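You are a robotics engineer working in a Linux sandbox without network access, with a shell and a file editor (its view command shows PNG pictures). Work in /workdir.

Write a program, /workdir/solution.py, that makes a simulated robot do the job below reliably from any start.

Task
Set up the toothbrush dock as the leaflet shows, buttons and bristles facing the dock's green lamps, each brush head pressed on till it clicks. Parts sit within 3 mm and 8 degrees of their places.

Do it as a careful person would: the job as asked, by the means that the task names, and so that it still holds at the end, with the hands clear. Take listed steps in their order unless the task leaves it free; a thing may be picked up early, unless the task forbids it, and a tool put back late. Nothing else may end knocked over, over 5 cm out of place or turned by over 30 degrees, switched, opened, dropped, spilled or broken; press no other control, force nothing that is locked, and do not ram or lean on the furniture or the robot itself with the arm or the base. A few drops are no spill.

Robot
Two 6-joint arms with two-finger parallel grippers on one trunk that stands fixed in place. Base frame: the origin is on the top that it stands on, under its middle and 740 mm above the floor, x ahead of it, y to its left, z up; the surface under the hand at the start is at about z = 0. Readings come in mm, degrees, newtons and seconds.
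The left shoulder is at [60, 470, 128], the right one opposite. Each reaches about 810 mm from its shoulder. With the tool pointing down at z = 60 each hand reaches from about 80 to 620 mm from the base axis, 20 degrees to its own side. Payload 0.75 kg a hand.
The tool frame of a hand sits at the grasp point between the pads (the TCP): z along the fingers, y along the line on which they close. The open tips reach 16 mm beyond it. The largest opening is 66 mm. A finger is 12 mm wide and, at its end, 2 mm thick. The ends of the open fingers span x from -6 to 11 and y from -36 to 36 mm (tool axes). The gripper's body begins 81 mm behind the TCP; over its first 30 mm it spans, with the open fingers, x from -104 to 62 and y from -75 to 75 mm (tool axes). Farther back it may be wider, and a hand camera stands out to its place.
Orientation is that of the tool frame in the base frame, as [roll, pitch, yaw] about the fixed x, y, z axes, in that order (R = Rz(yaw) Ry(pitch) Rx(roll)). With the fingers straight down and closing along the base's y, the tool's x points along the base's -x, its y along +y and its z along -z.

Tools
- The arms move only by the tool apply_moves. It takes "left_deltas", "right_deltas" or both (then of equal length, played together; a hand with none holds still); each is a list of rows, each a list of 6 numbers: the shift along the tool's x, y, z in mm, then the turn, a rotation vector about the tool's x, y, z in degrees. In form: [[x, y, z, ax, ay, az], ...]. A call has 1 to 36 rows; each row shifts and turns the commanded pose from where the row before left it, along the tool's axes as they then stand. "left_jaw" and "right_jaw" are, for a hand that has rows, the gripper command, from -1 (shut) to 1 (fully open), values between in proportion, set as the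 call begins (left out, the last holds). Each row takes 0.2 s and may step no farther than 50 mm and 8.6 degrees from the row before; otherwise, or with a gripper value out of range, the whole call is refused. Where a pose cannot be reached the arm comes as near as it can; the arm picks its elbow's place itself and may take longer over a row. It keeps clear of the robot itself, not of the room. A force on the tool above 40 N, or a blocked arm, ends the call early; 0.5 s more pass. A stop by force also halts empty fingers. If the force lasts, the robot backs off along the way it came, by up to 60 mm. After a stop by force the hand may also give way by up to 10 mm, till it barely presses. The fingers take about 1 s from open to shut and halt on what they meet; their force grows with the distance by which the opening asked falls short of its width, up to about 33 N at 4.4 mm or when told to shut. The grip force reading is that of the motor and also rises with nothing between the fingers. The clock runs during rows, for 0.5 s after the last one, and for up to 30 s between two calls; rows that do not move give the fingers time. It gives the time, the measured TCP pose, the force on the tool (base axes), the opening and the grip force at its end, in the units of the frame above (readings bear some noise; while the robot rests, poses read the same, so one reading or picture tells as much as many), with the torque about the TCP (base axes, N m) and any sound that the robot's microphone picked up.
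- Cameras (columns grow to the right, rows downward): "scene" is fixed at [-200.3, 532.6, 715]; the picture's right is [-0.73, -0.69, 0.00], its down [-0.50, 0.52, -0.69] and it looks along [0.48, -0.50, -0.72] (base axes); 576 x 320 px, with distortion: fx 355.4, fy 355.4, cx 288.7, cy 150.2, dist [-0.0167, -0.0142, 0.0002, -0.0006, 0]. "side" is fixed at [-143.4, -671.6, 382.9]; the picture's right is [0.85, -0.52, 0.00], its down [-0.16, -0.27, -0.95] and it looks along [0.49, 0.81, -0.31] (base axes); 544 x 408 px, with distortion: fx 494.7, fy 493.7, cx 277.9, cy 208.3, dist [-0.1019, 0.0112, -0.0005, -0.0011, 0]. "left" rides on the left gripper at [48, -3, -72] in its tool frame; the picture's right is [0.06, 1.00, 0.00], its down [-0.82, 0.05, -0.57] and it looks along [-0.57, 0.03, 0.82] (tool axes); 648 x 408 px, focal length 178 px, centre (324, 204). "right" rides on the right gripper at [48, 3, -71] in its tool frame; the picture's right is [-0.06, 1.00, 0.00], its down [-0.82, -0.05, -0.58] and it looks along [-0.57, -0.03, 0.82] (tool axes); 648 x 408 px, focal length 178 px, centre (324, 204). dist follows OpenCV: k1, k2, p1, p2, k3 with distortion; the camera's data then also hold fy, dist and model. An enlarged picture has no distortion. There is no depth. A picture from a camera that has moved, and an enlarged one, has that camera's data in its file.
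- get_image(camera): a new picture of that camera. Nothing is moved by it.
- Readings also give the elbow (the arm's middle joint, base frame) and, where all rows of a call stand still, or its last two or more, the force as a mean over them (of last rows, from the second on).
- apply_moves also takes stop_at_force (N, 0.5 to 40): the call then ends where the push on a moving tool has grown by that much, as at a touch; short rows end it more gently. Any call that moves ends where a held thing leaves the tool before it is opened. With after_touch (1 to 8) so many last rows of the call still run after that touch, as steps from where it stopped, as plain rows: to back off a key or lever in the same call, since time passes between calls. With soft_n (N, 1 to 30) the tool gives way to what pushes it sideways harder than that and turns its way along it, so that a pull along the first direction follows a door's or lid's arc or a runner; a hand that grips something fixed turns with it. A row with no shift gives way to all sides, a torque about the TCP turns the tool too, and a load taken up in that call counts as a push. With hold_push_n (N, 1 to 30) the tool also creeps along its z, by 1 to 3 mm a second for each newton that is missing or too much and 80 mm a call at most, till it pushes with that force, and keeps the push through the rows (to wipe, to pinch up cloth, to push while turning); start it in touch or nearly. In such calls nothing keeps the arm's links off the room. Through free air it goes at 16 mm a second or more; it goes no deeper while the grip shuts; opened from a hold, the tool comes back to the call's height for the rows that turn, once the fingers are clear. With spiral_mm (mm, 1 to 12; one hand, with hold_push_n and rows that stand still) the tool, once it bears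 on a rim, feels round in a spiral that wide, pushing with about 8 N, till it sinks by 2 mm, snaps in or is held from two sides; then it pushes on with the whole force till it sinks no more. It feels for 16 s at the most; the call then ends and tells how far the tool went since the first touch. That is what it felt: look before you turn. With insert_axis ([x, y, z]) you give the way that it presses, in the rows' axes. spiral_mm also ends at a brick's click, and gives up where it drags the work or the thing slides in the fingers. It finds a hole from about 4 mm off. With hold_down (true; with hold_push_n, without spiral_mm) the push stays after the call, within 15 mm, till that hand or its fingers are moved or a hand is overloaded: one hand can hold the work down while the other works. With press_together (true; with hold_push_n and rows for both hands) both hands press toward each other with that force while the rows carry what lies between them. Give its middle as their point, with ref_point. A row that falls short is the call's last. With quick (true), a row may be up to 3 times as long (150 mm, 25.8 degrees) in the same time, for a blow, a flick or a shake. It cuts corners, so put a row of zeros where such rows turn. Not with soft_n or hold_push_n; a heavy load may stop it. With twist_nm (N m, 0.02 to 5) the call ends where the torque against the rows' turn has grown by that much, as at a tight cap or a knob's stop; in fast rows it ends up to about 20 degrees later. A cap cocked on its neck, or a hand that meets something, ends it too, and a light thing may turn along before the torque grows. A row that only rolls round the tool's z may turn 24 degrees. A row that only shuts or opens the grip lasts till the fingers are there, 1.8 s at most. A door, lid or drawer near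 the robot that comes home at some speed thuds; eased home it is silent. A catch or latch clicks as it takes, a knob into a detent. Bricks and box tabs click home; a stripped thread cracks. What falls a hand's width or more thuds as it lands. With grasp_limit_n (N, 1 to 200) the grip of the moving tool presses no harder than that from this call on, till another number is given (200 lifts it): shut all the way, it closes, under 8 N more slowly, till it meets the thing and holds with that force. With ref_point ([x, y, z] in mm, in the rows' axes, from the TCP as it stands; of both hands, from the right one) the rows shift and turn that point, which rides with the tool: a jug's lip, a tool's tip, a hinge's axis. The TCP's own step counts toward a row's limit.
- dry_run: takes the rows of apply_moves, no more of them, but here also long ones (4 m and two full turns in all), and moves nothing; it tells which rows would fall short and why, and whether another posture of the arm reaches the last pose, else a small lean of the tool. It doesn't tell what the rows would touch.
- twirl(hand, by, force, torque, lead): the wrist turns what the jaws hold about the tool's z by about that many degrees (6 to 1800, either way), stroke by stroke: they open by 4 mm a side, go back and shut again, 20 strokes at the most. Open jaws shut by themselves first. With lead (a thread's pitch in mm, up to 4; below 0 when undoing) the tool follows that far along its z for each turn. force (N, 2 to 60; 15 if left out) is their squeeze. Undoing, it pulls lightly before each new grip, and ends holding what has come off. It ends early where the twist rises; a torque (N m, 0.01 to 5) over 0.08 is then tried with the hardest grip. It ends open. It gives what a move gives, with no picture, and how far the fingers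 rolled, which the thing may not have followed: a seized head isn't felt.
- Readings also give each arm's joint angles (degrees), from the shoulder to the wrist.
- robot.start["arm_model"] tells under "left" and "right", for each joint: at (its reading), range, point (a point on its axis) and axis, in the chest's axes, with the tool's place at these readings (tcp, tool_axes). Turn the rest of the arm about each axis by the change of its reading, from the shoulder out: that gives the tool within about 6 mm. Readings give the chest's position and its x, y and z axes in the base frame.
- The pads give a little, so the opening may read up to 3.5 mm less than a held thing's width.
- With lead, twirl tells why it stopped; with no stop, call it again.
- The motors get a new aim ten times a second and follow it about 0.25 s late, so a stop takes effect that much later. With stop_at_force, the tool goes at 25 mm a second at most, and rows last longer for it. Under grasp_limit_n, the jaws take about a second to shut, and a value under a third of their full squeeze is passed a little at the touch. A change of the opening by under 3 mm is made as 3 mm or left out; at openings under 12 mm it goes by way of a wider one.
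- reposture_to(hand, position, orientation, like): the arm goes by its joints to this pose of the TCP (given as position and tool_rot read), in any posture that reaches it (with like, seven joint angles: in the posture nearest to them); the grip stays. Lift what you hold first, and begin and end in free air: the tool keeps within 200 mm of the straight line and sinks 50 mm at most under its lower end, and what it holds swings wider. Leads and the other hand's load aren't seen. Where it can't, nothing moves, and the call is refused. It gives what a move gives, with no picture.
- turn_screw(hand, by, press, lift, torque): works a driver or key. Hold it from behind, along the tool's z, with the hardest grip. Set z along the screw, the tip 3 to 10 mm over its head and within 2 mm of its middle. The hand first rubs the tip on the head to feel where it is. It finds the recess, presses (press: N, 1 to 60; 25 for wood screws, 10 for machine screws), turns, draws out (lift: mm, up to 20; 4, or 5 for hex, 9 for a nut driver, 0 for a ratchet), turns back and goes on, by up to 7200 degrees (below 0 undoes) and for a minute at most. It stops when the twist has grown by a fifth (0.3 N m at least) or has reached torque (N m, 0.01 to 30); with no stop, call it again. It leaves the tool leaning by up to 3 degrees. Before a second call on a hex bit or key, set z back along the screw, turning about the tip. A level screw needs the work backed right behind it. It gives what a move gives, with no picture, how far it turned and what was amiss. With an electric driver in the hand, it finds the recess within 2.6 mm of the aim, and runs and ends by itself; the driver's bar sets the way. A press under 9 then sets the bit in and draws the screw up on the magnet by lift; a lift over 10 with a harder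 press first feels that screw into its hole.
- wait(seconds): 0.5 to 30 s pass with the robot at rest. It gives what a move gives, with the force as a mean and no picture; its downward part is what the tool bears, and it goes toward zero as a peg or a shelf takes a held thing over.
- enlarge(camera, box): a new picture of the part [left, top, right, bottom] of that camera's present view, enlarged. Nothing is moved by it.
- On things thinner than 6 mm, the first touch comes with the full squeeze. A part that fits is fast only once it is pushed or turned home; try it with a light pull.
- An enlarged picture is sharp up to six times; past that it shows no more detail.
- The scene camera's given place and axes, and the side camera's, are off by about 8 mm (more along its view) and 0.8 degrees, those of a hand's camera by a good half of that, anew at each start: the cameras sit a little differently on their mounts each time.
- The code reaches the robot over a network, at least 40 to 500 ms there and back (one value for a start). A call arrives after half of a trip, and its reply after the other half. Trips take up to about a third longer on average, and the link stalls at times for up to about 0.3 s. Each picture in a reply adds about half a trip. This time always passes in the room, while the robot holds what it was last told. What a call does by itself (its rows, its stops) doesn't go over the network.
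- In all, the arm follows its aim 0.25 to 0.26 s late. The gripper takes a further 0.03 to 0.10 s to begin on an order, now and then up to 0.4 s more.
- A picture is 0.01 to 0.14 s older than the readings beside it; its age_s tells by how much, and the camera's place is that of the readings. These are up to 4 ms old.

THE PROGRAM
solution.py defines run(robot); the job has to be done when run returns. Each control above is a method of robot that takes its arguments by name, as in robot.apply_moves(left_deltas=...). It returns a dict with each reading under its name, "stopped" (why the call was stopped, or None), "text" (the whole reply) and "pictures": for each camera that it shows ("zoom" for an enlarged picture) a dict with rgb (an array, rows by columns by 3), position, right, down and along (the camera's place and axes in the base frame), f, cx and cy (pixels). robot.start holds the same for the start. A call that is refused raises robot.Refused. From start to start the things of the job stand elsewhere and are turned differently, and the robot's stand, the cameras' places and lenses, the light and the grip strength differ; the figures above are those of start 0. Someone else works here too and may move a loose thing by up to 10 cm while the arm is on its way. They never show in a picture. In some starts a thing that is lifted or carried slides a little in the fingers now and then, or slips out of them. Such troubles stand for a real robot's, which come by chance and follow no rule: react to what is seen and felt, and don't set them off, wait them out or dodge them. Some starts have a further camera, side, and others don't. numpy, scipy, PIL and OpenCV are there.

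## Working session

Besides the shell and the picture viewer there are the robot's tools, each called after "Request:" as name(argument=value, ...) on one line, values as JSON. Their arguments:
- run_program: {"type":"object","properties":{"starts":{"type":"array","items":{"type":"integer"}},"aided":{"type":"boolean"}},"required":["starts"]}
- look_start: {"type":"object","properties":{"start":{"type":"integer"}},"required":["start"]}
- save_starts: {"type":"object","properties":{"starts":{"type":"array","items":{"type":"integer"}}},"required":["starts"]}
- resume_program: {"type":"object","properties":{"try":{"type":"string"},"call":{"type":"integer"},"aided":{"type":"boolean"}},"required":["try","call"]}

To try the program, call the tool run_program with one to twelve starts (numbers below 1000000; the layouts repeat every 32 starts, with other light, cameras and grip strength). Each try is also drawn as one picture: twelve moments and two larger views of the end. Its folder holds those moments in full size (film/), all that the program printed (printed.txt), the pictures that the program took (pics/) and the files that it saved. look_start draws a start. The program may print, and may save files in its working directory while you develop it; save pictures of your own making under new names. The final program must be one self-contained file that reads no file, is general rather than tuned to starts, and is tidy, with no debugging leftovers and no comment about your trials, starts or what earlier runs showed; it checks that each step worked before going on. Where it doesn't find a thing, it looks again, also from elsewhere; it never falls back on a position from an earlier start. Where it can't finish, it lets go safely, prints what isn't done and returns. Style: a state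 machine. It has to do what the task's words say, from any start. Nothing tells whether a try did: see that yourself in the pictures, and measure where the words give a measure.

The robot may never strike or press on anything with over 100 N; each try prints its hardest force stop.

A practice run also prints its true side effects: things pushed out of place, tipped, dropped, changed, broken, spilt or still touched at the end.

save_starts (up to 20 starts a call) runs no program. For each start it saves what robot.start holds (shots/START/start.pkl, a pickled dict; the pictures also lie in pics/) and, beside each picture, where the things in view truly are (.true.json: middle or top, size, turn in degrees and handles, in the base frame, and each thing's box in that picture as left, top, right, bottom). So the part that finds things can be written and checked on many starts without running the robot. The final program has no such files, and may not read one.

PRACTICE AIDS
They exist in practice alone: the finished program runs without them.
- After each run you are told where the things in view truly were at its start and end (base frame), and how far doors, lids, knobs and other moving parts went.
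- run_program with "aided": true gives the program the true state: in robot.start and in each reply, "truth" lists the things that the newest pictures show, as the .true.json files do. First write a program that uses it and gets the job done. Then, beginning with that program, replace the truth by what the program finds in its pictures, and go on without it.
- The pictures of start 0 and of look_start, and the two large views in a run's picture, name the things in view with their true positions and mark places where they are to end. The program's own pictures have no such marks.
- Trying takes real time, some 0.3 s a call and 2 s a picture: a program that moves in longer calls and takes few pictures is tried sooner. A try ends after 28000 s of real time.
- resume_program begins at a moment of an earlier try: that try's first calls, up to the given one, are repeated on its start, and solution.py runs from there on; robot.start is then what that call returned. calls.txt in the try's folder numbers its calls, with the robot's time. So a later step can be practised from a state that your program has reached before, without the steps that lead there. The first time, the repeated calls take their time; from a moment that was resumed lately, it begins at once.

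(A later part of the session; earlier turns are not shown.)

```bash
cd /workdir/dev; cat m5_arm.py; cat dev_trace.py; cat sm.sh fl.sh lg.sh
```

```text
from m4_parts import *  # BUILD-DROP
from m0_dev import *  # BUILD-DROP
# ---------------------------------------------------------------- arms and their calibration

PLAY = np.array([0.1, 0.75, 0.38, 0.28, 0.38, 0.16])        # degrees by which a moving joint trails its command
REST_SCATTER = spread_of(0.1, 0.3, 0.22, 0.2, 0.25, 0.15)     # degrees by which it comes to rest off the expected place
STIFFNESS = np.array([0.75, 4.6, 3.9, 0.7, 0.65, 0.2])      # N m per degree
CAMERA_MOUNT = {"left": step_of([47.4, -2.8, -72.35, -28.1, -26.45, 83.66]), "right": step_of([47.35, 2.9, -70.9, -26.87, -28.54, 90.22])}
ARM_DOUBT = np.array([4, 4, 4, 0.5, 0.5, 0.5] + [2.2] * 6 + [0.01, 0.15, 0.15, 0.3, 0.3, 0.01] + [5, 5, 5, 0.4, 0.4, 0.4])
CAMERA_NOISE = spread_of(0.5, 0.5, 0.5, 0.12, 0.12, 0.12)
FULL_OPENING = 66.0


class Interrupted(Exception):
    """A move ended before its last row, or the thing in the hand is gone."""


class Arm:
    """An arm: where its fingers and camera truly are, and moves that allow for the play in its joints."""

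    def __init__(self, robot, side):
        self.robot, self.side = robot, side
        self.eye = CAMERA_MOUNT[side]   # the camera, seen from the fingers
        self.set_errors(np.zeros(len(ARM_DOUBT)))
        self.load, self.in_hand, self.held_width = None, None, 0.0
        self.heard_click = False
        self.take(robot.start)
        self.resync()

    def set_errors(self, errors):
        """Errors of the base's pose, the joints' zeros, their sag under weight, and the camera's mount."""
        self.errors = errors
        self.base = pose(SHOULDER[self.side]) @ step_of(errors[:6]) @ pose(-SHOULDER[self.side])
        self.wrist = CAMERA_MOUNT[self.side] @ step_of(errors[18:])

    def bent(self, q):
        return q + self.errors[6:12] + self.errors[12:18] * weight_torques(self.side, q)

    def camera_at(self, q):
        return self.base @ fk(self.side, self.bent(q)) @ self.wrist

    def tool_at(self, q):
        return self.camera_at(q) @ inv(self.eye)

    def joints_for(self, T):
        q = ik(self.side, inv(self.base) @ T @ self.eye @ inv(self.wrist)) - self.errors[6:12]
        return q - self.errors[12:18] * weight_torques(self.side, q)

    def camera_rates(self, q):
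        """How the camera's pose, in its own axes, changes with each of the errors."""
        camera = fk(self.side, self.bent(q)) @ self.wrist
        joints = adjoint(pose(R=camera[:3, :3].T)) @ jacobian(self.side, self.bent(q), camera[:3, 3])
        return np.hstack([adjoint(inv(camera) @ pose(SHOULDER[self.side])), joints, joints * weight_torques(self.side, q), np.eye(6)])

    @property
    def tool(self):
        return self.tool_at(self.q)

    @property
    def dropped(self):
        return self.load is not None and self.opening < self.held_width - max(1.5, 0.35 * self.held_width)

    def take(self, reply):
        turn = Rotation.from_euler("xyz", reply[self.side + "_tool_rot"], degrees=True)
        self.q = ik(self.side, pose(reply[self.side + "_position"], turn.as_matrix()))
        self.opening = float(reply[self.side + "_gripper_width"])
        self.force = np.array(reply[self.side + "_force"], float)
        if self.load:
            self.load.put(self.tool @ self.in_hand)
        self.listen(reply)

    def listen(self, reply):
        self.heard_click |= any("heard" in line and ("snap" in line or "click" in line) for line in reply["text"].splitlines())

    def resync(self):
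        """Takes the command to stand where the arm does."""
        self.command, self.goal, self.lead, self.trim = self.q.copy(), self.q.copy(), np.zeros(6), np.zeros(6)
        J = jacobian(self.side, self.q, np.zeros(3))
        self.command_doubt = 36 * J @ REST_SCATTER @ J.T

    def send(self, commands, opening=None, **options):
        """Plays a list of joint commands as rows."""
        rows = []
        for command in commands:
            whole = six(inv(fk(self.side, self.command)) @ fk(self.side, command))
            parts = 1 + int(max(np.linalg.norm(whole[:3]) / 45, np.linalg.norm(whole[3:]) / 8.2))
            poses = fk(self.side, np.linspace(self.command, command, parts + 1))
            rows += six(inv(poses[:-1]) @ poses[1:]).tolist()
            self.command = np.array(command)
        if opening is not None:
            options[self.side + "_jaw"] = float(np.clip(2 * opening / FULL_OPENING - 1, -1, 1))
        for first in range(0, len(rows), 36):
            reply = self.robot.apply_moves(**{self.side + "_deltas": rows[first:first + 36]}, **options)
            self.take(reply)
            trace_move(self, reply, len(rows))  # DEV
            if reply["stopped"] or "out of reach" in reply["text"]:
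                self.resync()
                raise Interrupted(reply["stopped"] or "a pose was out of reach")
            if self.dropped:
                self.goal = self.command - self.lead - self.trim
                raise Interrupted("the fingers are empty")

    def follow(self, path, pace=30.0, **options):
        """Goes through a list of joint angles at so many mm a row, each joint led by its play."""
        commands = []
        for q in path:
            ends = fk(self.side, np.linspace(self.goal, q, 5))
            steps = six(inv(ends[:-1]) @ ends[1:])
            length = max(np.linalg.norm(steps[:, :3], axis=1).sum() / pace, np.linalg.norm(steps[:, 3:], axis=1).sum() / min(7.0, pace / 2))
            for point in np.linspace(self.goal, q, 2 + int(length))[1:]:
                self.lead = np.clip(self.lead + 10 * (point - self.goal), -PLAY, PLAY)
                self.goal = point
                commands.append(point + self.lead + self.trim)
        self.send(commands + commands[-1:], **options)

    def travel(self, path, pace=30.0, **options):
        """A move through free air; what is left of the way then shows where the command truly stands."""
        self.trim = np.zeros(6)
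        self.follow(path, pace, **options)
        J = jacobian(self.side, self.q, np.zeros(3))
        noise = J @ REST_SCATTER @ J.T
        gain = self.command_doubt @ np.linalg.inv(self.command_doubt + noise)
        self.command = self.command + np.linalg.solve(J, gain @ J @ np.clip(self.q - self.goal, -3, 3))
        self.command_doubt = (np.eye(6) - gain) @ self.command_doubt + 0.002 * noise

    def correct(self, gain, goal=None):
        """Takes part of what the joints still lack into the next commands."""
        self.trim = self.trim + gain * np.clip((self.goal if goal is None else goal) - self.q, -1.5, 1.5)

    def slide(self, *ends, pace=15.0, **options):
        """Takes the tool along straight ways from the last goal through these poses."""
        poses = [self.tool_at(self.goal)]
        for end in ends:
            way = six(inv(poses[-1]) @ end)
            count = 1 + int(max(np.linalg.norm(way[:3]) / (0.95 * pace), np.linalg.norm(way[3:]) / 6))
            poses += [poses[-1] @ step_of(way * k / count) for k in range(1, count + 1)]
        path = self.joints_for(np.array(poses[1:]))
        if joint_room(path).min() < -0.4:
            raise Interrupted("the way is out of reach")
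        self.follow(path, pace, **options)

    def settle(self, T, tolerance, point=(0, 0, 0), tries=4, rise=10.0):
        """Comes to rest at a pose from above, every joint leaning the way that it will go on; the miss counts at a point of the tool."""
        q, above = self.joints_for(np.array([T, shifted(T, rise * UP)]))
        if joint_room(np.array([q, above])).min() < -0.4:
            raise Interrupted("the place is out of reach")
        way = np.where(q < above, -1, 1) * np.maximum(np.abs(q - above), 0.25)
        for attempt in range(tries):
            self.follow([q - way, q], 6.0)
            miss = np.r_[carry(self.tool, point) - carry(T, point), six(self.tool @ inv(T))[3:]]
            trace("settle", miss, self.goal - self.q)  # DEV
            if max(np.linalg.norm(miss[:2]), abs(miss[2]) / 3, np.linalg.norm(miss[3:])) < tolerance:
                return
            if attempt < tries - 1:
                self.correct(0.7 if attempt == 0 else 0.45)

    def push(self, T, force, point):
        """Aims at a pose, with the joints' commands so far ahead that the tool pushes with this force at a point."""
        ahead = np.degrees(jacobian(self.side, self.q, point)[:3].T @ force) / 1000 / STIFFNESS
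        self.goal = self.joints_for(T)
        self.send(list(np.linspace(self.command, self.goal + self.lead + self.trim + ahead, 4)[[1, 2, 3, 3]]))

    def relax(self):
        """Brings the command back to where the arm stands, so that it stops pressing."""
        self.goal, self.lead, self.trim = self.q.copy(), np.zeros(6), np.zeros(6)
        self.send(list(np.linspace(self.command, self.goal, 3)[1:]))

    def set_opening(self, opening, **options):
        self.send([self.command] * 5, opening, **options)


class Calibration:
    """Fits the errors of both arms, and the places of the things that they saw, to all sightings at once."""

    def __init__(self, arms):
        self.arms, self.marks, self.sightings = arms, [], []
        self.cov = np.diag(np.tile(ARM_DOUBT ** 2, len(arms)))

    def _rates(self, arm, q, seen, mark):
        rates = np.zeros((6, len(self.arms) * len(ARM_DOUBT) + 3 * len(self.marks)))
        first = self.arms.index(arm) * len(ARM_DOUBT)
        rates[:, first:first + len(ARM_DOUBT)] = adjoint(inv(seen)) @ arm.camera_rates(q)
        if mark is not None:
            first = len(self.arms) * len(ARM_DOUBT) + 3 * mark
            rates[:, first:first + 3] = -np.eye(6)[:, [0, 1, 5]]
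        return rates

    def doubt(self, arm, q, T, mark=None, last_view=None):
        """Covariance, in a thing's axes, of where it appears to this arm's camera, given its mark or its last view."""
        seen = inv(arm.camera_at(q)) @ T
        rates = self._rates(arm, q, seen, mark)
        if mark is None and last_view:
            rates -= self._rates(*last_view, inv(last_view[0].camera_at(last_view[1])) @ T, None)
        return rates @ self.cov @ rates.T + 2 * moved_spread(inv(seen), CAMERA_NOISE)

    def add(self, arm, q, fit, mark=None):
        """Takes in the sighting of a thing that stands on the table, and returns the number of its mark."""
        seen = inv(arm.camera_at(q)) @ fit.T
        if mark is None:
            mark = len(self.marks)
            self.marks.append(upright(*fit.T[:2, 3], 0, yaw_of(fit.T)))
        info = fit.info / 1.5
        weight = info @ np.linalg.inv(np.eye(6) + moved_spread(inv(seen), CAMERA_NOISE) @ info)
        self.sightings.append((arm, q, seen, (weight + weight.T) / 2, mark))
        for _ in range(3):
            self._improve()
        return mark

    def _improve(self):
        errors = np.concatenate([arm.errors for arm in self.arms] + [np.zeros(3 * len(self.marks))])
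        prior = np.concatenate([np.tile(ARM_DOUBT ** -2, len(self.arms)), np.full(3 * len(self.marks), 1e-6)])
        normal, pull = np.diag(prior), prior * errors
        for arm, q, seen, weight, mark in self.sightings:
            miss, rates = six(inv(self.marks[mark]) @ arm.camera_at(q) @ seen), self._rates(arm, q, seen, mark)
            normal += rates.T @ weight @ rates
            pull += rates.T @ weight @ miss
        self.cov = np.linalg.inv(normal)
        errors -= self.cov @ pull
        for k, arm in enumerate(self.arms):
            arm.set_errors(errors[k * len(ARM_DOUBT):(k + 1) * len(ARM_DOUBT)])
        for k, (x, y, yaw) in enumerate(errors[len(self.arms) * len(ARM_DOUBT):].reshape(-1, 3)):
            self.marks[k] = self.marks[k] @ upright(x, y, 0, yaw)


import pickle, time, os
np.set_printoptions(precision=2, suppress=True, linewidth=220)
_LOG = open('log.txt', 'w'); _T0 = time.time(); _N = {'fit': 0, 'call': 0, 't': 0, 'truth': {}}
def trace(*a):
    print(f"[{_N['call']} t{_N['t']:.0f}]", *[round(x, 2) if isinstance(x, float) else x for x in a], file=_LOG, flush=True)
def trace_move(arm, reply, rows):
    trace('   mv', arm.side[0], rows, arm.tool[:3, 3].round(), 'err', arm.goal - arm.q, 'F', arm.force.round(), 'w', arm.opening, reply['stopped'] or '',
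          _extra(reply))
    if _extra(reply): trace('TEXT', _extra(reply))
def _extra(reply): return ' | '.join(l for l in reply['text'].splitlines() if not l.startswith(('t:', 'left_', 'right_', 'chest', 'left joints', 'right joints')))
def _true(t, T):
    c = carry(T, t.middle); tr = [x for x in _N.get('now') or [] if all(w in x['name'] for w in t.name.split()[:2])]
    if not tr: return ''
    x = min(tr, key=lambda x: np.linalg.norm(x['centre'] - c))
    return f"true {np.round(x['centre'], 1).tolist()} {x['yaw']:.0f}" + ''.join(f' {k}={v}' for k, v in x.items() if k not in ('name', 'centre', 'yaw', 'box', 'size'))
def trace_fit(pics, thing, T, cov, others, fit, starts):
    _N['fit'] += 1; n = _N['fit']; pic = pics[0]
    trace(' fit', n, thing.name, pic.arm.side[0], f'share {fit.share:.2f} n {fit.count} miss {fit.miss:.2f} sur {fit.surprise:.1f} f {pic.f:.0f}', 'moved', six(inv(T) @ fit.T), _true(thing, fit.T))
    os.makedirs('fits', exist_ok=True)
    pickle.dump(dict(pics=[dict(png=cv2.imencode('.png', p.raw.astype(np.uint8))[1], gain=(p.rgb.sum((0, 1)) / p.raw.sum((0, 1))), f=p.f, centre=p.centre, camera=p.camera) for p in pics],
                     name=thing.name, T=T, cov=cov, fit=fit.T, share=fit.share, starts=np.array(starts), opening=pic.opening, tool=pic.arm.tool_at(pic.q),
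                     riders=[(t.name, o) for t, o in thing.riders.items()], others=[(t.name, t.T) for t in _N['job'].eyes.known(thing) if any(s is t.shape for s, _ in others)]), open(f'fits/{n}.pkl', 'wb'))
def trace_state(job, state):
    _N['job'] = job
    trace('STATE', state.name, job.step.part.name if job.step else '', f'real {time.time() - _T0:.0f} cpu {time.process_time():.0f}')
    os.makedirs('st', exist_ok=True)
    if not os.path.exists(f"st/{_N['call']}.pkl"): _Out(open(f"st/{_N['call']}.pkl", 'wb'), job).dump((job, state, _N['call'], _N['truth']))
class _Out(pickle.Pickler):
    def __init__(s, f, job): super().__init__(f); s.job = job
    def persistent_id(s, o):
        if isinstance(o, type) and globals().get(o.__name__) is o and o.__module__ == __name__: return ('cls', o.__name__)
        if isinstance(o, _Spy): return ('robot',)
        if isinstance(o, Shape): return ('shape', [t.name for t in s.job.things if t.shape is o][0])
        if isinstance(o, np.ndarray) and o.size > 200000: return ('big',)
class _In(pickle.Unpickler):
    def __init__(s, f, robot):
        super().__init__(f); s.robot = robot
        L = [make_pole(), make_dock(), make_leaflet(), make_tray(), *make_holders()] + [make_handle(c) for c, _ in BRUSHES] + [make_ring(c) for _, c in BRUSHES] + [make_head(k) for k in (1, 2, 3)]
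        s.shapes = {t.name: t.shape for t in L}
    def persistent_load(s, p):
        return globals()[p[1]] if p[0] == 'cls' else s.robot if p[0] == 'robot' else s.shapes[p[1]] if p[0] == 'shape' else None
def _resume(robot, path):
    job, state, _N['call'], _N['truth'] = _In(open(path, 'rb'), _Spy(robot)).load()
    _N['fit'] = 1000; job.run(state)
def trace_trouble(e):
    import traceback
    trace('INTERRUPTED', e) if isinstance(e, Interrupted) else trace('BUG', traceback.format_exc())
def trace_plan(job):
    p = job.plan; T = job.step.part.T @ p.tool
    trace('PLAN', job.step.part.name, p.arm.side, f'cost {p.cost:.1f} lean {180 - lean_of(T):.0f}', 'q', p.arm.joints_for(T).round(), 'spot', None if p.spot is None else six(p.spot).round())
def trace_survey(job):
    for t in job.things[1:]:
        if t.T is None: trace('  survey', t.name, None); continue
        c = carry(t.T, t.middle); tr = [x for x in _N['truth'].values() if all(w in x['name'] for w in t.name.split()[:2])]
        tr = min(tr, key=lambda x: np.linalg.norm(x['centre'] - c)) if tr else None
        trace('  survey', t.name, t.T[:3, 3].round(1), round(yaw_of(t.T), 1), round(lean_of(t.T), 1), *(('off', (c - tr['centre'])[:2].round(1), round(wrap(yaw_of(t.T) - tr['yaw']), 1)) if tr else ()))
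    for a in job.arms: trace('  errors', a.errors)
    for arm, q, seen, w, mark in job.eyes.calibration.sightings: trace('  resid', arm.side[0], mark, q.round(), six(inv(job.eyes.calibration.marks[mark]) @ arm.camera_at(q) @ seen))
class _Spy:
    def __init__(s, robot): s._r = robot; s.start = robot.start; s.Refused = robot.Refused; s._see(robot.start)
    def _see(s, r):
        _N['t'] = r.get('t', _N['t']); _N['now'] = r.get('truth')
        for x in r.get('truth') or []: _N['truth'][x['name'] + (str(x['centre']) if 'head' in x['name'] else '')] = x
    def __getattr__(s, k):
        def call(**a):
            _N['call'] += 1; r = getattr(s._r, k)(**a); s._see(r); return r
        return call
#!/bin/bash
# sm.sh RUN_DIRPREFIX [from] [to] : digest of a log
W=${W:-150} ./lg.sh $1 ${2:-0} ${3:-99999} | grep "PLAN\|INTERR\|LOST\|BUG\|Error\|TEXT\|judge\|STATE \(SURVEY\|VERIFY\|LET_GO\|PUT_ASIDE\|PARK\)" | grep -v "TEXT stops so far: [0-9]*, the hardest at [0-9]* N$"
#!/bin/bash
# fl.sh RUN from to [grep] : short list of fits
W=260 ./lg.sh $1 $2 $3 | grep -v "settle\|survey\|resid\|errors" | grep "${4:-.}" | sed 's/foot_top_z.*//; s/real.*//; s/toothbrush//; s/miss //; s/share //; s/brush head/head/; s/ t[0-9]*\]/]/' | python3 -c "
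import sys,re
for l in sys.stdin: print(re.sub(r'(-?\d+\.\d)\d+(?=[ \]])(?=[^\[]*\])',r'\1',l.rstrip()).replace('.0,',',')[:${WW:-150}])"
#!/bin/bash
# lg.sh RUN [from-call] [to-call] [mv]
f=$(ls -d /workdir/runs/$1*|head -1)/log.txt
awk -v a=${2:-0} -v b=${3:-99999} -v mv=${4:-0} '{n=substr($1,2)+0; if(n>=a&&n<=b&&(mv||$3!="mv"))print}' $f | sed 's/  */ /g; s/\[ /[/g; s/ \]/]/g' | cut -c1-${W:-170}
```

```bash
cd /workdir/dev; cat m6_space.py; cat vf.py rf.py ds.py
```

```text
from m5_arm import *  # BUILD-DROP
from scipy.sparse.csgraph import dijkstra  # BUILD-TOP
# ---------------------------------------------------------------- free space and ways through it

FINGER_LEVELS = (2.0, 10.0, 20.0, 32.0, 46.0, 62.0, 80.0)   # mm from the tips
TIP_BALLS = 12
HAND_BALLS = np.array([(x, y, -97, 16) for x in (-18, 18) for y in (-46, -16, 16, 46)]
                      + [(53, 0, -83, 16), (-78, 0, -123, 29), (-45, 0, -132, 20), (0, 0, -135, 34), (0, 0, -172, 36), (0, 0, -205, 40)], float)
JOINT_COST = np.array([1.0, 1.0, 0.8, 0.4, 0.4, 0.3])
FAR = 60.0


def hand_balls(opening):
    """Balls that fill the hand, in the tool's frame; those of the fingertips come first."""
    balls = []
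    for up in FINGER_LEVELS:
        radius = min(0.9 + 0.175 * up, 12.5)
        for x in np.linspace(-1.4 - 0.36 * min(up, 66) + radius, 8.6 + 0.2 * min(up, 66) - radius, 3):
            balls += [(x, s * (opening / 2 + 0.1 * up + radius), 16 - up, radius) for s in (-1, 1)]
    return np.vstack([balls, HAND_BALLS])


def link_points(arm, q):
    """Shoulder, elbow and wrist."""
    return carry(arm.base, chain(arm.side, arm.bent(q))[1][..., 1:4, :])


def arm_rods(arm):
    """Rods that fill an arm: foot, turret, upper arm, forearm and hand."""
    shoulder, elbow, wrist = link_points(arm, arm.goal)
    foot, hand = shoulder * (1, 1, 0), carry(arm.tool_at(arm.goal), (0, 0, -50))
    return [(foot, foot + 45 * UP, 112), (foot, shoulder, 65), (shoulder, elbow, 55), (elbow, wrist, 50), (wrist, hand, 95)]


class Space:
    """The room that one arm has among the things and the other arm."""

    def __init__(self, arm, other, placed, floor=0.0):
        self.arm, self.floor = arm, floor
        placed = [(piece, T @ offset) for thing, T in placed for piece, offset in thing.pieces]
        self.boxes = [(inv(T @ place), half) for thing, T in placed for place, half in thing.boxes]
        self.rods = [(*carry(T, [a, b]), r) for thing, T in placed for a, b, r in thing.rods]
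        self.rods += [(a, b, r + 20) for a, b, r in arm_rods(other)] if other else []
        self.own_base = arm_rods(arm)[:2]

    def gaps(self, q, opening, load=np.zeros((0, 4)), tips_may_touch=False):
        """For each set of joint angles, the gap to the table and to each obstacle."""
        balls = np.vstack([hand_balls(opening), load])
        shoulder, elbow, wrist = np.moveaxis(link_points(self.arm, q), -2, 0)
        links = [elbow + k * (wrist - elbow) for k in (0, 0.2, 0.4, 0.6, 0.8)] + [shoulder + k * (elbow - shoulder) for k in (0.5, 0.75)]
        points = np.concatenate([carry(self.arm.tool_at(q), balls[:, :3]), np.stack(links, 1)], 1)
        radii = np.concatenate([balls[:, 3], (52, 45, 40, 40, 40, 45, 48)])
        heights = (points[..., 2] - radii)[:, TIP_BALLS if tips_may_touch else 0:-2]
        gaps = [heights.min(1) - self.floor] + [self._to_rod(points[:, :-7], radii[:-7], *rod) for rod in self.own_base]
        return np.minimum(np.column_stack(gaps + self._to_obstacles(points, radii)), FAR)

    def room_for(self, points, radii):
        """The least gap between each set of balls and the obstacles."""
        return np.min(self._to_obstacles(points, radii), 0)

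    def _to_obstacles(self, points, radii):
        gaps = []
        low, high = points.min((0, 1)) - FAR - 50, points.max((0, 1)) + FAR + 50
        for back, half in self.boxes:
            local = np.abs(carry(back, points)) - half
            gaps.append((np.sqrt(np.square(np.maximum(local, 0)).sum(-1)) - radii).min(1))
        for a, b, r in self.rods:
            near = (np.minimum(a, b) - r < high).all() and (np.maximum(a, b) + r > low).all()
            gaps.append(self._to_rod(points, radii, a, b, r) if near else np.full(len(points), FAR))
        return gaps

    @staticmethod
    def _to_rod(points, radii, a, b, r):
        d = points - a
        along = d @ (b - a)
        share = np.clip(along / ((b - a) @ (b - a)), 0, 1)
        square = np.einsum("ijk,ijk->ij", d, d) - 2 * share * along + share ** 2 * ((b - a) @ (b - a))
        return (np.sqrt(np.maximum(square, 0)) - r - radii).min(1)

    def route(self, start, end, opening, load=np.zeros((0, 4))):
        """A list of joint angles that leads from start to end, as wide of everything as it can, or None."""
        nodes = np.vstack([start, end, self._by_ways(start, end)])
        room = self.gaps(nodes, opening, load)
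        for margin in (30.0, 18.0, 10.0):
            keep = room.min(1) >= margin
            keep[:2] = True
            path = self._search(nodes[keep], room[:2], margin, opening, load)
            if path is not None:
                return path
        return None

    def _by_ways(self, start, end):
        shares, rises, outwards = mesh((0, 0.2, 0.5, 0.8, 1), (25, 70, 130, 200), (-130, -60, 0, 70))
        tools = self.arm.tool_at(start + shares[:, None] * (end - start))
        radial = unit((tools[:, :3, 3] - SHOULDER[self.arm.side]) * (1, 1, 0))
        regular = self.arm.joints_for(shifted(tools, rises[:, None] * UP + outwards[:, None] * radial))
        dice = np.random.default_rng(0)
        mixed = start + dice.random((90, 6)) * (end - start) + dice.normal(size=(90, 6)) * (10, 14, 18, 6, 12, 20) - (0, 12, 8, 0, 0, 0)
        nodes = np.vstack([regular, mixed])
        nodes = nodes[joint_room(nodes) > 0.5]
        leans = self.arm.tool_at(np.vstack([start, end, nodes]))[:, 2, 2]
        return nodes[leans[2:] < max(leans[0], leans[1], -0.85) + 0.05]

    def _search(self, nodes, end_room, margin, opening, load):
        cost = np.linalg.norm((nodes[:, None] - nodes[None]) * JOINT_COST, axis=2) + 6.0
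        checked = set()
        for _ in range(70):
            total, before = dijkstra(cost, indices=0, return_predecessors=True)
            if not np.isfinite(total[1]):
                return None
            order = [1]
            while order[0] != 0:
                order.insert(0, before[order[0]])
            for a, b in zip(order, order[1:]):
                if (a, b) not in checked:
                    sweep = np.abs(nodes[b] - nodes[a]) @ (8, 8, 7, 4, 5, 2)
                    shares = np.linspace(0, 1, 3 + int(sweep / 22))
                    needed = margin
                    for node, gone in ((a, shares), (b, 1 - shares)):
                        if node < 2:
                            needed = np.minimum(needed, end_room[node] - 2.5 + 0.06 * sweep * gone[:, None])
                    if (self.gaps(nodes[a] + shares[:, None] * (nodes[b] - nodes[a]), opening, load) < needed).any():
                        cost[a, b] = cost[b, a] = 0
                        break
                    checked.add((a, b))
            else:
                return list(nodes[order[1:]])
        return None


def posture_cost(q):
    """Dislike of joint limits and of a stretched arm; infinite out of reach."""
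    room = joint_room(q)
    cost = 3 * ramp(room, 7, 0) ** 2 + 3 * ramp(q[..., 2], 45, 14) ** 2
    return np.where(room > 0.6, cost, np.inf)


# ---------------------------------------------------------------- grasps

PAD = np.array([3.6, 0.0, 12.0])   # middle of the pads' ends, in the tool's frame
TILTS = (0, -10, 10, -20, 20, -28, 28, -35, 35, -41, 41, 47)


class Grasps:
    """Ways to hold a thing: tool poses in its frame, the widths held, the openings to come with, and their drawbacks."""

    def __init__(self, R, points, width, opening, cost):
        self.tools = pose(points - R @ PAD, R)
        self.width, self.opening, self.cost = (np.broadcast_to(v, len(R)).astype(float) for v in (width, opening, cost))

    def __add__(self, other):
        for name in ("tools", "width", "opening", "cost"):
            setattr(self, name, np.concatenate([getattr(self, name), getattr(other, name)]))
        return self


def pads_above(clear, tilt):
    """Height of the pads when the lowest corner of the fingertips is just clear of a level."""
    return clear + (16 - PAD[2]) * np.cos(np.radians(tilt)) + 5 * np.abs(np.sin(np.radians(tilt)))


def grasps_of(thing, T):
    """All grasps worth trying on a thing that lies or stands like this."""
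    if thing.kind == "tray":
        return tray_grasps()
    if thing.kind != "ring" and lean_of(T) > 40:
        return lying_grasps(thing, T)
    heading, tilt = mesh(np.arange(-180, 180, 10), TILTS)
    R, off_front = tool_down(heading, tilt), np.abs(wrap(heading + 90))
    if thing.kind == "ring":
        return Grasps(R, np.outer(pads_above(1.8, tilt), UP), 23.0, 40.0, 0.0)
    if thing.kind == "head":
        return Grasps(R, np.outer(pads_above(14.0, tilt), UP), 15.0, 36.0, 0.6 * np.abs(np.cos(np.radians(off_front))))
    over_button = np.abs(off_front - 90) < 49
    return Grasps(R, np.outer(pads_above(106.0, tilt), UP), 26.5, 44.0, np.where(over_button, np.inf, 3.0 * (off_front > 90) + np.abs(np.sin(np.radians(off_front)))))


def lying_grasps(thing, T):
    """Grasps from above on a handle or head that has fallen over, leaning so that it can be stood up again."""
    height, width = (120.0, 26.0) if thing.kind == "handle" else (20.0, 14.5)
    up = T[2, :3]
    turn, tilt = mesh((0, 180), (42, 47, 52, 60, 70))
    R = tool_down(np.degrees(np.arctan2(-up[1], -up[0])) + turn, np.where(turn == 0, tilt, -tilt))
    return Grasps(R, height * UP + 0.06 * width * R[:, :, 2] * (1, 1, 0), width, width + 20, 0.0)


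def tray_grasps():
    x, heading, tilt = mesh((0, -20, 20, -45, 45, -70, 70), (0, 180), TILTS)
    grasps = Grasps(tool_down(heading, tilt), np.column_stack([x, 0 * x, pads_above(3.5, tilt)]), 56.0, FULL_OPENING, (x / 22) ** 2)
    x, y, heading, tilt = mesh((0, -35, 35, -70, 70), (-26.8, 26.8), (0, 180), TILTS)
    grasps += Grasps(tool_down(heading, tilt), np.column_stack([x, y, pads_above(4.5, tilt)]), 2.5, 20.0, 25 + (x / 22) ** 2)
    x, heading, tilt = mesh((-84.8, 84.8), (-90, 90), TILTS)
    return grasps + Grasps(tool_down(heading, tilt), np.column_stack([x, 0 * x, pads_above(4.5, tilt)]), 2.5, 20.0, 45.0)


# ---------------------------------------------------------------- choosing arm, grasp and, where needed, a place to put a part down on the way

RISE_OVER = {"tray": 45.0, "handle": 88.0, "ring": 48.0, "head": 88.0}   # lift that clears a part, or takes it clear of its seat
RELAY_COST = 9.0


def likenesses_of(thing):
    """The turns about its axis that leave a thing as it was."""
    return pose(R=spin(2, np.arange(0.0, 360.0, {"ring": 10, "tray": 180}.get(thing.kind, 360))))


def reach_cost(arm, tools, rise):
    lean = np.degrees(np.arccos(np.clip(-tools[..., 2, 2], -1, 1)))
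    return posture_cost(arm.joints_for(tools)) + 0.3 * posture_cost(arm.joints_for(shifted(tools, rise * UP))) + (lean / 15) ** 2


def hand_cost(space, tools, openings, rise):
    """Cost of having the open hand at each of these poses; infinite where it doesn't fit or reach."""
    cost = reach_cost(space.arm, tools, rise)
    for opening in np.unique(openings):
        rows = np.flatnonzero((openings == opening) & np.isfinite(cost))
        if len(rows):
            gaps = space.gaps(space.arm.joints_for(tools[rows]), opening, tips_may_touch=True)
            cost[rows] += np.where(gaps.min(1) < 1.5, np.inf, (6 * ramp(gaps, 18, 0) ** 3).sum(1))
    return cost


class Plan:
    """One move of a part by one arm: to its seat, or else to a spot on the table."""

    def __init__(self, cost, arm, grasps, k, spot=None):
        self.cost, self.arm, self.spot = cost, arm, spot
        self.tool, self.width, self.opening = grasps.tools[k], grasps.width[k], grasps.opening[k]


class Planner:
    def __init__(self, arms, others, part, seat):
        self.arms, self.others, self.part, self.seat = arms, others, part, seat
        self.rise = RISE_OVER[part.kind]

    def space(self, arm, T):
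        return Space(arm, None, self.others + [(self.part, T)])

    def costs_at(self, arm, T, grasps, rows=slice(None)):
        return hand_cost(self.space(arm, T), T @ grasps.tools[rows], grasps.opening[rows], self.rise)

    def seat_costs(self, arm, grasps):
        """For each grasp, the cost at the seat, with the part turned in the best of the ways that look alike."""
        cost = self.costs_at(arm, self.seat, grasps) + grasps.cost
        if self.part.kind in ("ring", "tray"):
            twins = likenesses_of(self.part)[:, None] @ grasps.tools
            order = {key.tobytes(): k for k, key in enumerate(grasps.tools.round(3) + 0.0)}
            cost = np.min([cost[[order[key.tobytes()] for key in twin.round(3) + 0.0]] for twin in twins], 0)
        return cost

    def best(self, barred=()):
        """The cheapest plan, or None; barred lists (arm, tool pose in the part's frame) that did not work."""
        grasps, picks, plans = grasps_of(self.part, self.part.T), {}, []
        for arm in self.arms:
            picks[arm] = self.costs_at(arm, self.part.T, grasps) + 0.3 * grasps.cost
            for tool in [tool for who, tool in barred if who is arm]:
                picks[arm] += 12.0 * (np.abs(grasps.tools - tool)[:, :3, :3].max((1, 2)) < 0.3)
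            if np.isfinite(picks[arm]).any():
                total = picks[arm] + self.seat_costs(arm, grasps)
                plans.append(Plan(total.min(), arm, grasps, total.argmin()))
        least = min(cost.min() for cost in picks.values())
        if plans and min(plan.cost for plan in plans) > least + RELAY_COST:
            plans += self.relays(grasps, picks)
        return min((plan for plan in plans if np.isfinite(plan.cost)), key=lambda plan: plan.cost, default=None)

    def free_spots(self):
        """Poses on the table where the part can stand clear of everything, and how crowded they are."""
        x, y, yaw = mesh(np.arange(100, 470, 35), np.arange(-385, 390, 35), np.arange(0, 360, 360 if self.part.kind == "ring" else 30))
        spots = pose(np.column_stack([x, y, 0 * x]), spin(2, yaw))
        room = Space(self.arms[0], None, self.others).room_for(carry(spots, self.part.balls[:, :3]), self.part.balls[:, 3])
        return spots[room > 18], 3 * ramp(room[room > 18], FAR, 18) ** 2

    def spot_for(self, arm, opening):
        """The best spot for the part as the arm now holds it, or None."""
        spots, crowding = self.free_spots()
        tools = spots @ inv(arm.in_hand)
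        hope = reach_cost(arm, tools, self.rise) + crowding + np.linalg.norm(spots[:, :3, 3] - self.part.T[:3, 3], axis=1) / 100
        rows = np.argsort(hope)[:25]
        cost = [hope[k] + hand_cost(self.space(arm, spots[k]), tools[k, None], np.array([opening]), self.rise)[0] for k in rows]
        return spots[rows[np.argmin(cost)]] if np.isfinite(cost).any() else None

    def relays(self, grasps, picks):
        spots, crowding = self.free_spots()
        later = grasps_of(self.part, EYE)
        legs = [[self._leg(arm, grasps, picks[arm], spots) for arm in self.arms],
                [self._leg(arm, later, self.seat_costs(arm, later), spots) for arm in self.arms]]
        hope = crowding + sum(np.min([leg[-1] for leg in pair], 0) for pair in legs)
        plans, tried = [], []
        for s in np.argsort(hope):
            if not np.isfinite(hope[s]) or len(tried) > 40 or any(plan.cost < hope[s] + RELAY_COST + 1.5 for plan in plans):
                break
            if sum(np.array_equal(spots[s, :3, 3], place) for place in tried) >= 3:
                continue
            tried.append(spots[s, :3, 3])
            first, second = ([(cost + self.costs_at(arm, spots[s], held, rows), arm, rows) for arm, held, rows, cost, _ in pair if len(rows)] for pair in legs)
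            total, arm, rows = min(first, key=lambda leg: leg[0].min())
            plans.append(Plan(total.min() + min(leg[0].min() for leg in second) + crowding[s] + RELAY_COST, arm, grasps, rows[total.argmin()], spots[s]))
        return plans

    def _leg(self, arm, grasps, cost, spots):
        """The most promising grasps for one leg of a relay, and the least that the leg may cost at each spot."""
        rows = np.argsort(cost)[:48:2]
        rows = rows[np.isfinite(cost[rows])]
        hope = (reach_cost(arm, spots[:, None] @ grasps.tools[rows], self.rise) + cost[rows]).min(1) if len(rows) else np.full(len(spots), np.inf)
        return arm, grasps, rows, cost[rows], hope


import sys,pickle,glob
from dbg import *
from m7_eyes import *
def things():
    L=[make_pole(),make_dock(),make_leaflet(),make_tray(),*make_holders()]
    L+=[make_handle(c) for c,_ in BRUSHES]+[make_ring(c) for _,c in BRUSHES]+[make_head(k) for k in(1,2,3)]
    return {t.name:t for t in L}
TH=things()
def load(run,n):
    d=pickle.load(open(glob.glob(f'/workdir/runs/{run}*')[0]+f'/fits/{n}.pkl','rb')); pics=[]
    for p in d['pics']:
        q=Picture.__new__(Picture); q.raw=cv2.imdecode(p['png'],1).astype(np.float32); q.rgb=q.raw*p['gain'].astype(np.float32); q.f,q.centre,q.camera=p['f'],p['centre'],p['camera']; q.size=np.array(q.raw.shape[1::-1]); q.arm=None; pics.append(q)
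    d['pics']=pics; d['thing']=TH[d['name']]; d['shape']=Stack([(d['thing'].shape,EYE)]+[(TH[k].shape,o) for k,o in d.get('riders',[])]); d['occ']=[(TH[k].shape,T) for k,T in d['others']]+[(finger_cover(d['opening']),d['tool'])]
    return d
if __name__=='__main__':
    run=sys.argv[1]; ims=[]
    for a in sys.argv[2:]:
        d=load(run,a.rstrip('pr'))
        for p in d['pics']:
            im=draw(p,[] if a.endswith('r') else [(d['shape'],d['T'] if a.endswith('p') else d['fit'])],d['occ'])
            cv2.putText(im,f"{a} {d['name']} {d['share']:.2f}",(20,20),0,.6,(255,255,0),2); ims.append(im)
    c=min(len(ims),3) if len(ims)!=4 else 2; w=648 if len(ims)<=4 else 520
    mont(ims,c,w=w,h=w*408//648)
import sys,time
from vf import *
def refit(d):
    return best_fit(d['pics'],d['shape'],[(d['T']@s,moved_spread(pose(R=s[:3,:3].T),d['cov'])) for s in d['starts']],d['occ'])
if __name__=='__main__':
    run=sys.argv[1]; ims=[]; show='-v' in sys.argv
    for a in [a for a in sys.argv[2:] if a!='-v']:
        d=load(run,a); t=time.time(); f=refit(d)
        print(a,d['name'],f"old {d['share']:.2f} new {f.share:.2f} n {f.count} miss {f.miss:.2f} sur {f.surprise:.1f}",six(inv(d['fit'])@f.T),f'{time.time()-t:.2f}s')
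        if show:
            im=draw(d['pics'][0],[(d['shape'],f.T)],d['occ']); cv2.putText(im,f"{a} {d['name']} {f.share:.2f}",(20,20),0,.6,(255,255,0),2); ims.append(im)
    if show:
        c=min(len(ims),3) if len(ims)!=4 else 2; w=648 if len(ims)<=4 else 520
        mont(ims,c,w=w,h=w*408//648)
import re,glob,numpy as np
def fits(run, name=''):
    """(n, call, name, state, true centre, true yaw, tilt, held)"""
    out=[]; state=''; held=False
    for l in open(glob.glob(f'/workdir/runs/{run}*')[0]+'/log.txt'):
        m=re.match(r'\[(\d+) t\d+\] STATE (\w+)',l)
        if m:
            state=m[2]
            if state in('RELEASE','CHOOSE'): held=False
        if '] grip ' in l: held=True
        m=re.match(r'\[(\d+) t\d+\]  fit (\d+) (.*?) [lr] share (\S+) .*true \[(.*?)\] (\S+) tilt=(\d+)',l)
        if m and name in m[3]: out.append(dict(n=int(m[2]),call=int(m[1]),name=m[3],share=float(m[4]),state=state,c=np.array(eval('['+m[5]+']')),yaw=float(m[6]),tilt=int(m[7]),held=held,run=run))
    return out
```

```bash
cd /workdir/dev; WW=190 ./fl.sh 022_start5 185 260 | head -70
```

```text
[187] fit 78 teal handle l 0.61 n 143 0.47 sur 0.1 f 359 moved [-0.0 -0.1 -0.0 -0.0 0.0 0.0] true [289, 153, 133.0] 65 tilt=0
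[187] fit 79 teal handle l 0.60 n 143 0.43 sur 0.0 f 359 moved [-0.0 -0.1 -0.0 -0.0 0.0 0.0] true [289, 153, 133.0] 65 tilt=0
[188] fit 80 dock l 1.00 n 141 0.16 sur 0.2 f 386 moved [-0.1 0.0 -0.0 -0.0 0.0 0.0] true [269, 96, 21.0] 66 tilt=0
[188] align 0 [0.2 0.2 -1.0 0.0 0.0 0.0]
[188] STATE INSERT teal handle
[189] insert 7.5 4.62 [-0.5 -1.3 0.2] [0.1 -0.1 -0.3 -0.2 0.2 0.1]
[190] insert -2.5 -0.12 [0.7 -0.1 11.8] [0.1 0.0 0.4 -0.2 -0.2 0.2]
[190] STATE RELEASE teal handle
[193] STATE CHECK teal handle
[194] fit 81 teal handle l 0.78 n 190 0.36 sur 0.4 f 845 moved [0.4 -0.2 -0.3 0.0 0.1 0.4] true [289, 152, 116.0] 65 tilt=0
[196] fit 82 teal handle l 0.88 n 164 0.33 sur 0.9 f 554 moved [0.8 3.2 -1.6 0.3 -0.5 -179.9] true [289, 152, 116.0] 65 tilt=0
[196] fit 83 teal handle l 0.88 n 210 0.34 sur 0.9 f 554 moved [0.3 -0.9 0.0 -0.3 -0.1 -1.1] true [289, 152, 116.0] 65 tilt=0
[197] fit 84 dock l 1.00 n 132 0.15 sur 1.0 f 474 moved [1.8 1.8 -0.2 0.0 -0.0 0.0] true [269, 96, 21.0] 66 tilt=0
[197] judge teal handle [-0.1 0.3 -1.8 -0.7 -0.1 -0.6] True -0.63
[197] STATE CHOOSE teal handle
[197] PLAN green ring right cost 8.4 lean 28 q [25. 43. 70. 12. 93. -151.] spot None
[197] STATE PICK green ring
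[200] fit 85 green ring r 0.86 n 88 0.42 sur 1.0 f 1006 moved [1.1 -0.7 0.8 -0.0 -0.1 -0.] true [442, -247, 5.0] -142 tilt=0
[206] fit 86 green ring r 0.69 n 60 0.28 sur 1.3 f 1018 moved [0.3 -0.1 1.1 -0.0 -0.1 -0.] true [442, -247, 5.0] -142 tilt=0
[206] grasp off [-0.2 0.2 0.7 -0.1 0.0 0.4]
[207] grip 21.4 23.0
[209] fit 87 green ring r 0.71 n 42 0.11 sur 0.9 f 913 moved [-0.7 0.1 0.5 -0.0 -0.0 -0.0] true [440, -249, 47.0] -142 tilt=1
[209] fit 88 green ring r 0.77 n 46 0.18 sur 2.1 f 913 moved [-1. 0.2 0.2 -0.0 0.4 -0.1] true [440, -249, 47.0] -142 tilt=1
[209] STATE CARRY green ring
[210] STATE ALIGN green ring
[210] peek [183, 120, 166, 192, 0, 0, 169, 163, 137, 72, 151, 0, 0, 0, 130, 175, 69] 0
[211] fit 89 green ring r 0.95 n 59 0.25 sur 1.7 f 921 moved [0.0 -0.0 -1.7 -0.0 0.1 -0.0] true [266, 100, 208.0] 130 tilt=2
[211] fit 90 green ring r 0.95 n 59 0.23 sur 0.4 f 921 moved [-0.0 0. -1.7 0. 0.2 -0.0] true [266, 100, 208.0] 130 tilt=2
[212] fit 91 black handle r 0.36 n 65 0.76 sur 3.7 f 442 moved [-1.8 2.8 -0.3 -1.9 -0.6 0.0] true [260, 102, 116.0] 65 tilt=4
[212] fit 92 black handle r 0.66 n 127 0.57 sur 4.6 f 442 moved [4. 5.3 -0.1 -2.4 -0.9 -0.5] true [260, 102, 116.0] 65 tilt=4
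[218] fit 93 green ring r 0.91 n 49 0.31 sur 0.1 f 917 moved [0.0 -0.0 -0. 0.0 -0.1 0.0] true [258, 104, 183.0] 129 tilt=3
[218] fit 94 green ring r 0.89 n 48 0.30 sur 0.1 f 917 moved [0.0 -0. -0.0 0.1 -0.1 0.1] true [258, 104, 183.0] 129 tilt=3
[219] fit 95 black handle r 0.25 n 28 0.70 sur 1.5 f 406 moved [1.0 0.0 -0.0 0.6 0.4 -0.1] true [256, 107, 117.0] 69 tilt=9
[219] fit 96 black handle r 0.22 n 27 0.61 sur 1.3 f 406 moved [1.7 0.0 -0.1 0.6 0.2 -0.4] true [256, 107, 117.0] 69 tilt=9
[220] fit 97 black handle r 0.30 n 51 0.76 sur 4.5 f 330 moved [0.2 4.1 0.2 -2.5 -0.9 -1.1] true [256, 107, 117.0] 69 tilt=9
[220] fit 98 black handle r 0.31 n 45 0.74 sur 1.9 f 330 moved [15.4 0.1 -0.0 0.8 0.1 -7.5] true [256, 107, 117.0] 69 tilt=9
[220] LOST black handle
[220] STATE RECOVER green ring
[221] STATE SURVEY green ring
[226] guesses dock [(0.31, array([546., -101., 0., 0., 0., 78.])), (0.28, array([553., -66., 0., 0., 0., 84.])), (0.24, array([574., -178., 0., 0., 0., 138.]))]
[228] fit 99 dock l 0.30 n 66 0.23 sur 1.6 f 878 moved [23.9 -18.0 5.6 -0.3 0.1 3.4] true [269, 96, 21.0] 66 tilt=0
[230] fit 100 dock l 0.31 n 67 0.28 sur 1.5 f 872 moved [24.2 -21.5 0.0 0.3 -0.2 -176.3] true [269, 96, 21.0] 66 tilt=0
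[232] fit 101 dock l 0.28 n 62 0.35 sur 1.7 f 920 moved [7.9 -19.4 2.4 -0.0 0.3 -2.7] true [269, 96, 21.0] 66 tilt=0
[234] fit 102 dock l 0.39 n 84 0.29 sur 2.1 f 852 moved [8.9 -22.0 -1.6 -0.1 -0.1 177.5] true [269, 96, 21.0] 66 tilt=0
[237] fit 103 dock l 0.24 n 51 0.25 sur 2.7 f 518 moved [-12.7 -18.2 4.9 -0.7 -0.0 -163.9] true [269, 96, 21.0] 66 tilt=0
[239] fit 104 dock l 0.26 n 55 0.31 sur 3.5 f 519 moved [-14.3 -19.5 9.9 -0.8 0.0 -163.9] true [269, 96, 21.0] 66 tilt=0
[239] guesses drip tray [(0.33, array([602., -178., 0., 0., 0., 102.])), (0.31, array([595., -136., 0., 0., 0., 84.])), (0.26, array([623., -220., 0., 0., 0., 126.]))]
[241] fit 105 drip tray l 0.29 n 90 0.52 sur 2.5 f 568 moved [6.2 -3.9 2.5 0.5 0.2 -20.7] true [265, 97, 32.0] 66 tilt=0
[243] fit 106 drip tray l 0.24 n 75 0.79 sur 2.1 f 608 moved [-7.8 7.5 3.7 -0.1 0.0 5.2] true [265, 97, 32.0] 66 tilt=0
[245] fit 107 drip tray l 0.49 n 154 0.76 sur 2.4 f 500 moved [2.8 13.2 -10.4 0.5 0.0 -2.4] true [265, 97, 32.0] 66 tilt=0
[247] fit 108 drip tray l 0.41 n 130 0.56 sur 0.5 f 500 moved [4.3 16.0 -0.6 -0. 0.0 -2.6] true [265, 97, 32.0] 66 tilt=0
[249] fit 109 drip tray l 0.13 n 42 0.66 sur 1.5 f 573 moved [12.8 -10.1 2.8 -0.1 0.4 -0.1] true [265, 97, 32.0] 66 tilt=0
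[251] fit 110 drip tray l 0.18 n 57 0.88 sur 2.0 f 566 moved [2.8 -11.8 -5.6 -0.0 -0.6 1.8] true [265, 97, 32.0] 66 tilt=0
[251] guesses black handle [(0.52, array([310., 164., 0., 0., 0., 0.])), (0.49, array([262., -84., 0., 0., 0., 0.])), (0.47, array([278., 84., 0., 0., 0., 0.])), (0.45, array([270., -228., 1
[254] fit 111 black handle l 0.24 n 52 0.67 sur 2.9 f 760 moved [-11.9 -6.4 1.8 -0.3 0.5 -179.6] true [264, 98, 116.0] 70 tilt=0
[257] fit 112 black handle l 0.33 n 69 0.67 sur 2.4 f 457 moved [-11.1 -1.4 1.5 1.2 1.3 -179.8] true [264, 98, 116.0] 70 tilt=0
[259] fit 113 black handle l 0.02 n 5 0.41 sur 0.5 f 658 moved [-0.3 -2.6 0.7 0.1 0.1 -179.9] true [264, 98, 116.0] 70 tilt=0
```

```bash
cd /workdir/dev; W=200 ./lg.sh 022_start5 197 221 1 | grep -v "fit \|STATE"; W=200 ./lg.sh 022_start5 0 130 | grep "survey\|errors" | cut -c1-200
```

```text
[197 t383] judge teal handle [-0.16 0.32 -1.83 -0.73 -0.15 -0.63] True -0.63
[197 t383] PLAN green ring right cost 8.4 lean 28 q [25. 43. 70. 12. 93. -151.] spot None
[198 t388] mv l 12 [250. 470. 300.] err [-0.42 0.35 -0.32 0.34 0.39 -0.31] F [1. -2. 0.] w 44.0 
[199 t394] mv r 26 [450. -250. 62.] err [0.17 -0.7 -0.11 0.07 0.22 0.27] F [-3. -1. 0.] w 40.0 
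[201 t396] mv r 4 [450. -252. 24.] err [0.23 -0.69 -0.33 0.14 0.24 -0.06] F [-0. 0. 0.] w 40.0 
[202 t398] mv r 4 [449. -250. 20.] err [-0. -0.01 -0.32 0.09 -0.11 0.48] F [-0. -1. 6.] w 40.0 
[202 t398] settle [-1.75 -1.06 -1.16 -0.02 0.34 0.49] [-0. -0.01 -0.32 0.09 -0.11 0.48]
[203 t399] mv r 5 [452. -248. 20.] err [-0.01 -0.58 0.86 0. -0.46 -0.02] F [0. 1. 6.] w 40.0 
[203 t399] settle [1.58 0.77 -0.89 -0.04 0.17 0.11] [-0.01 -0.58 0.86 0. -0.46 -0.02]
[204 t401] mv r 5 [451. -250. 20.] err [0.05 -0.06 -0. 0.13 0.15 0.18] F [2. 0. 4.] w 40.0 
[204 t401] settle [0.67 -0.61 -0.8 -0.01 -0.15 0.13] [0.05 -0.06 -0. 0.13 0.15 0.18]
[205 t403] mv r 5 [451. -249. 21.] err [-0.01 0.03 -0.11 0.07 0.06 -0.39] F [-1. 0. 1.] w 40.0 
[205 t403] settle [-0.24 -0.29 -0.3 -0.25 0.03 -0.33] [-0.01 0.03 -0.11 0.07 0.06 -0.39]
[206 t403] grasp off [-0.23 0.28 0.74 -0.11 0.04 0.43]
[207 t406] mv r 5 [450. -249. 20.] err [0. -0.03 -0.09 -0.07 0.07 -0.2] F [-2. 0. 4.] w 21.4 
[207 t406] grip 21.4 23.0
[208 t408] mv r 6 [449. -250. 63.] err [0.13 -0.78 -0.2 -0.19 -0.25 0.22] F [0. -0. -1.] w 21.4 
[210 t414] mv r 22 [271. 98. 223.] err [-0.16 -0.8 -0.22 0.52 0.1 0.07] F [-1. -2. -1.] w 21.4 
[210 t414] peek [183, 120, 166, 192, 0, 0, 169, 163, 137, 72, 151, 0, 0, 0, 130, 175, 69] 0
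[213 t417] mv r 4 [263. 101. 201.] err [0.18 -0.77 -0.32 0.43 -0.2 -0.23] F [2. 5. 2.] w 21.4 
[214 t418] mv r 4 [263. 102. 198.] err [0.21 -0.19 -0.18 0.08 0.28 0.09] F [3. 5. 2.] w 21.4 
[214 t418] settle [2.66 -0.29 -2.79 -0.12 -0.08 -0.16] [0.21 -0.19 -0.18 0.08 0.28 0.09]
[215 t420] mv r 5 [261. 101. 198.] err [0.17 0.08 -0.63 -0.13 0.21 0.33] F [3. 4. 2.] w 21.4 
[215 t420] settle [0.86 -1.52 -3.09 -0.3 0.1 0.12] [0.17 0.08 -0.63 -0.13 0.21 0.33]
[216 t422] mv r 5 [261. 101. 202.] err [0.09 0.1 -0.05 -0.12 -0.29 0.22] F [2. 5. 2.] w 21.4 
[216 t422] settle [0.01 -1.29 0.22 -0.21 0.1 0.15] [0.09 0.1 -0.05 -0.12 -0.29 0.22]
[217 t424] mv r 5 [262. 102. 199.] err [0.07 0.04 -0.53 0.3 0.46 -0.02] F [2. 4. 3.] w 21.4 
[217 t424] settle [1.8 -0.6 -2.52 -0.13 -0.25 -0.16] [0.07 0.04 -0.53 0.3 0.46 -0.02]
[220 t424] LOST black handle
[221 t428] mv r 6 [263. 102. 238.] err [-0.01 -1.08 0.2 0.64 -0.72 -0.19] F [-2. -6. -2.] w 21.4 
[81 t183] survey dock [275.4 95. 0.] 65.5 0.0 off [6.4 -1.] -0.5
[81 t183] survey leaflet [719.7 48.7 0.8] -73.9 0.4 off [87.1 35.1] 24.1
[81 t183] survey peg board [443.4 -81.4 0.] 96.5 0.0 off [6.4 -0.4] 179.5
[81 t183] survey handle block [471.4 381.9 0.] 86.7 0.0 off [3.4 4.9] 179.7
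[81 t183] survey drip tray [214.2 330.7 -0.4] 138.2 0.4 off [4.2 0.7] 0.2
[81 t183] survey black handle [478.3 444.6 3.3] -114.8 0.4 off [6.7 2.1] 0.2
[81 t183] survey pink handle [471.5 313.5 5.7] -79.5 0.3 off [6.4 0.1] -0.5
[81 t183] survey teal handle [470.9 378.9 4.1] -85.1 0.3 off [3.2 1.8] -0.1
[81 t183] survey green ring [447.2 -247.9 0.1] -0.0 0.2 off [5.2 -0.9] 142.0
[81 t183] survey yellow ring [298.1 -273.1 0.3] -0.0 0.4 off [5. -0.1] 176.0
[81 t183] survey orange ring [371.3 -46.1 0.2] 0.0 0.1 off [5.3 -0.1] 106.0
[81 t183] survey brush head 1 [448.5 -136.5 13.7] -83.1 0.7 off [6.1 -0.6] -0.1
[81 t183] survey brush head 2 [442.5 -81.9 13.5] -83.1 0.7 off [7. -1.1] -0.1
[81 t183] survey brush head 3 [435.6 -27.7 13.3] -83.2 0.4 off [6.3 -0.7] -0.2
[81 t183] errors [0.02 1.62 3.22 -0.22 -0.24 0.06 1.1 0.57 -0.12 -1.96 -0.78 -1.77 0. -0.03 -0.01 0.01 -0.03 0. -4.9 0.14 -7.68 0.32 -0.1 -0.11]
[81 t183] errors [0.04 -1.58 -0.69 0.08 -0.06 -0.06 -1.13 -0.38 0.17 3.26 -1.53 2. 0. 0.01 -0.01 -0.06 -0.01 -0. -0.03 4.69 5.73 -0.23 0.25 0.26]
```

```bash
cd /workdir/dev; python3 vf.py 022_start5 90 91p 92 95p 97p 96 && echo ok
```

```text
ok
```

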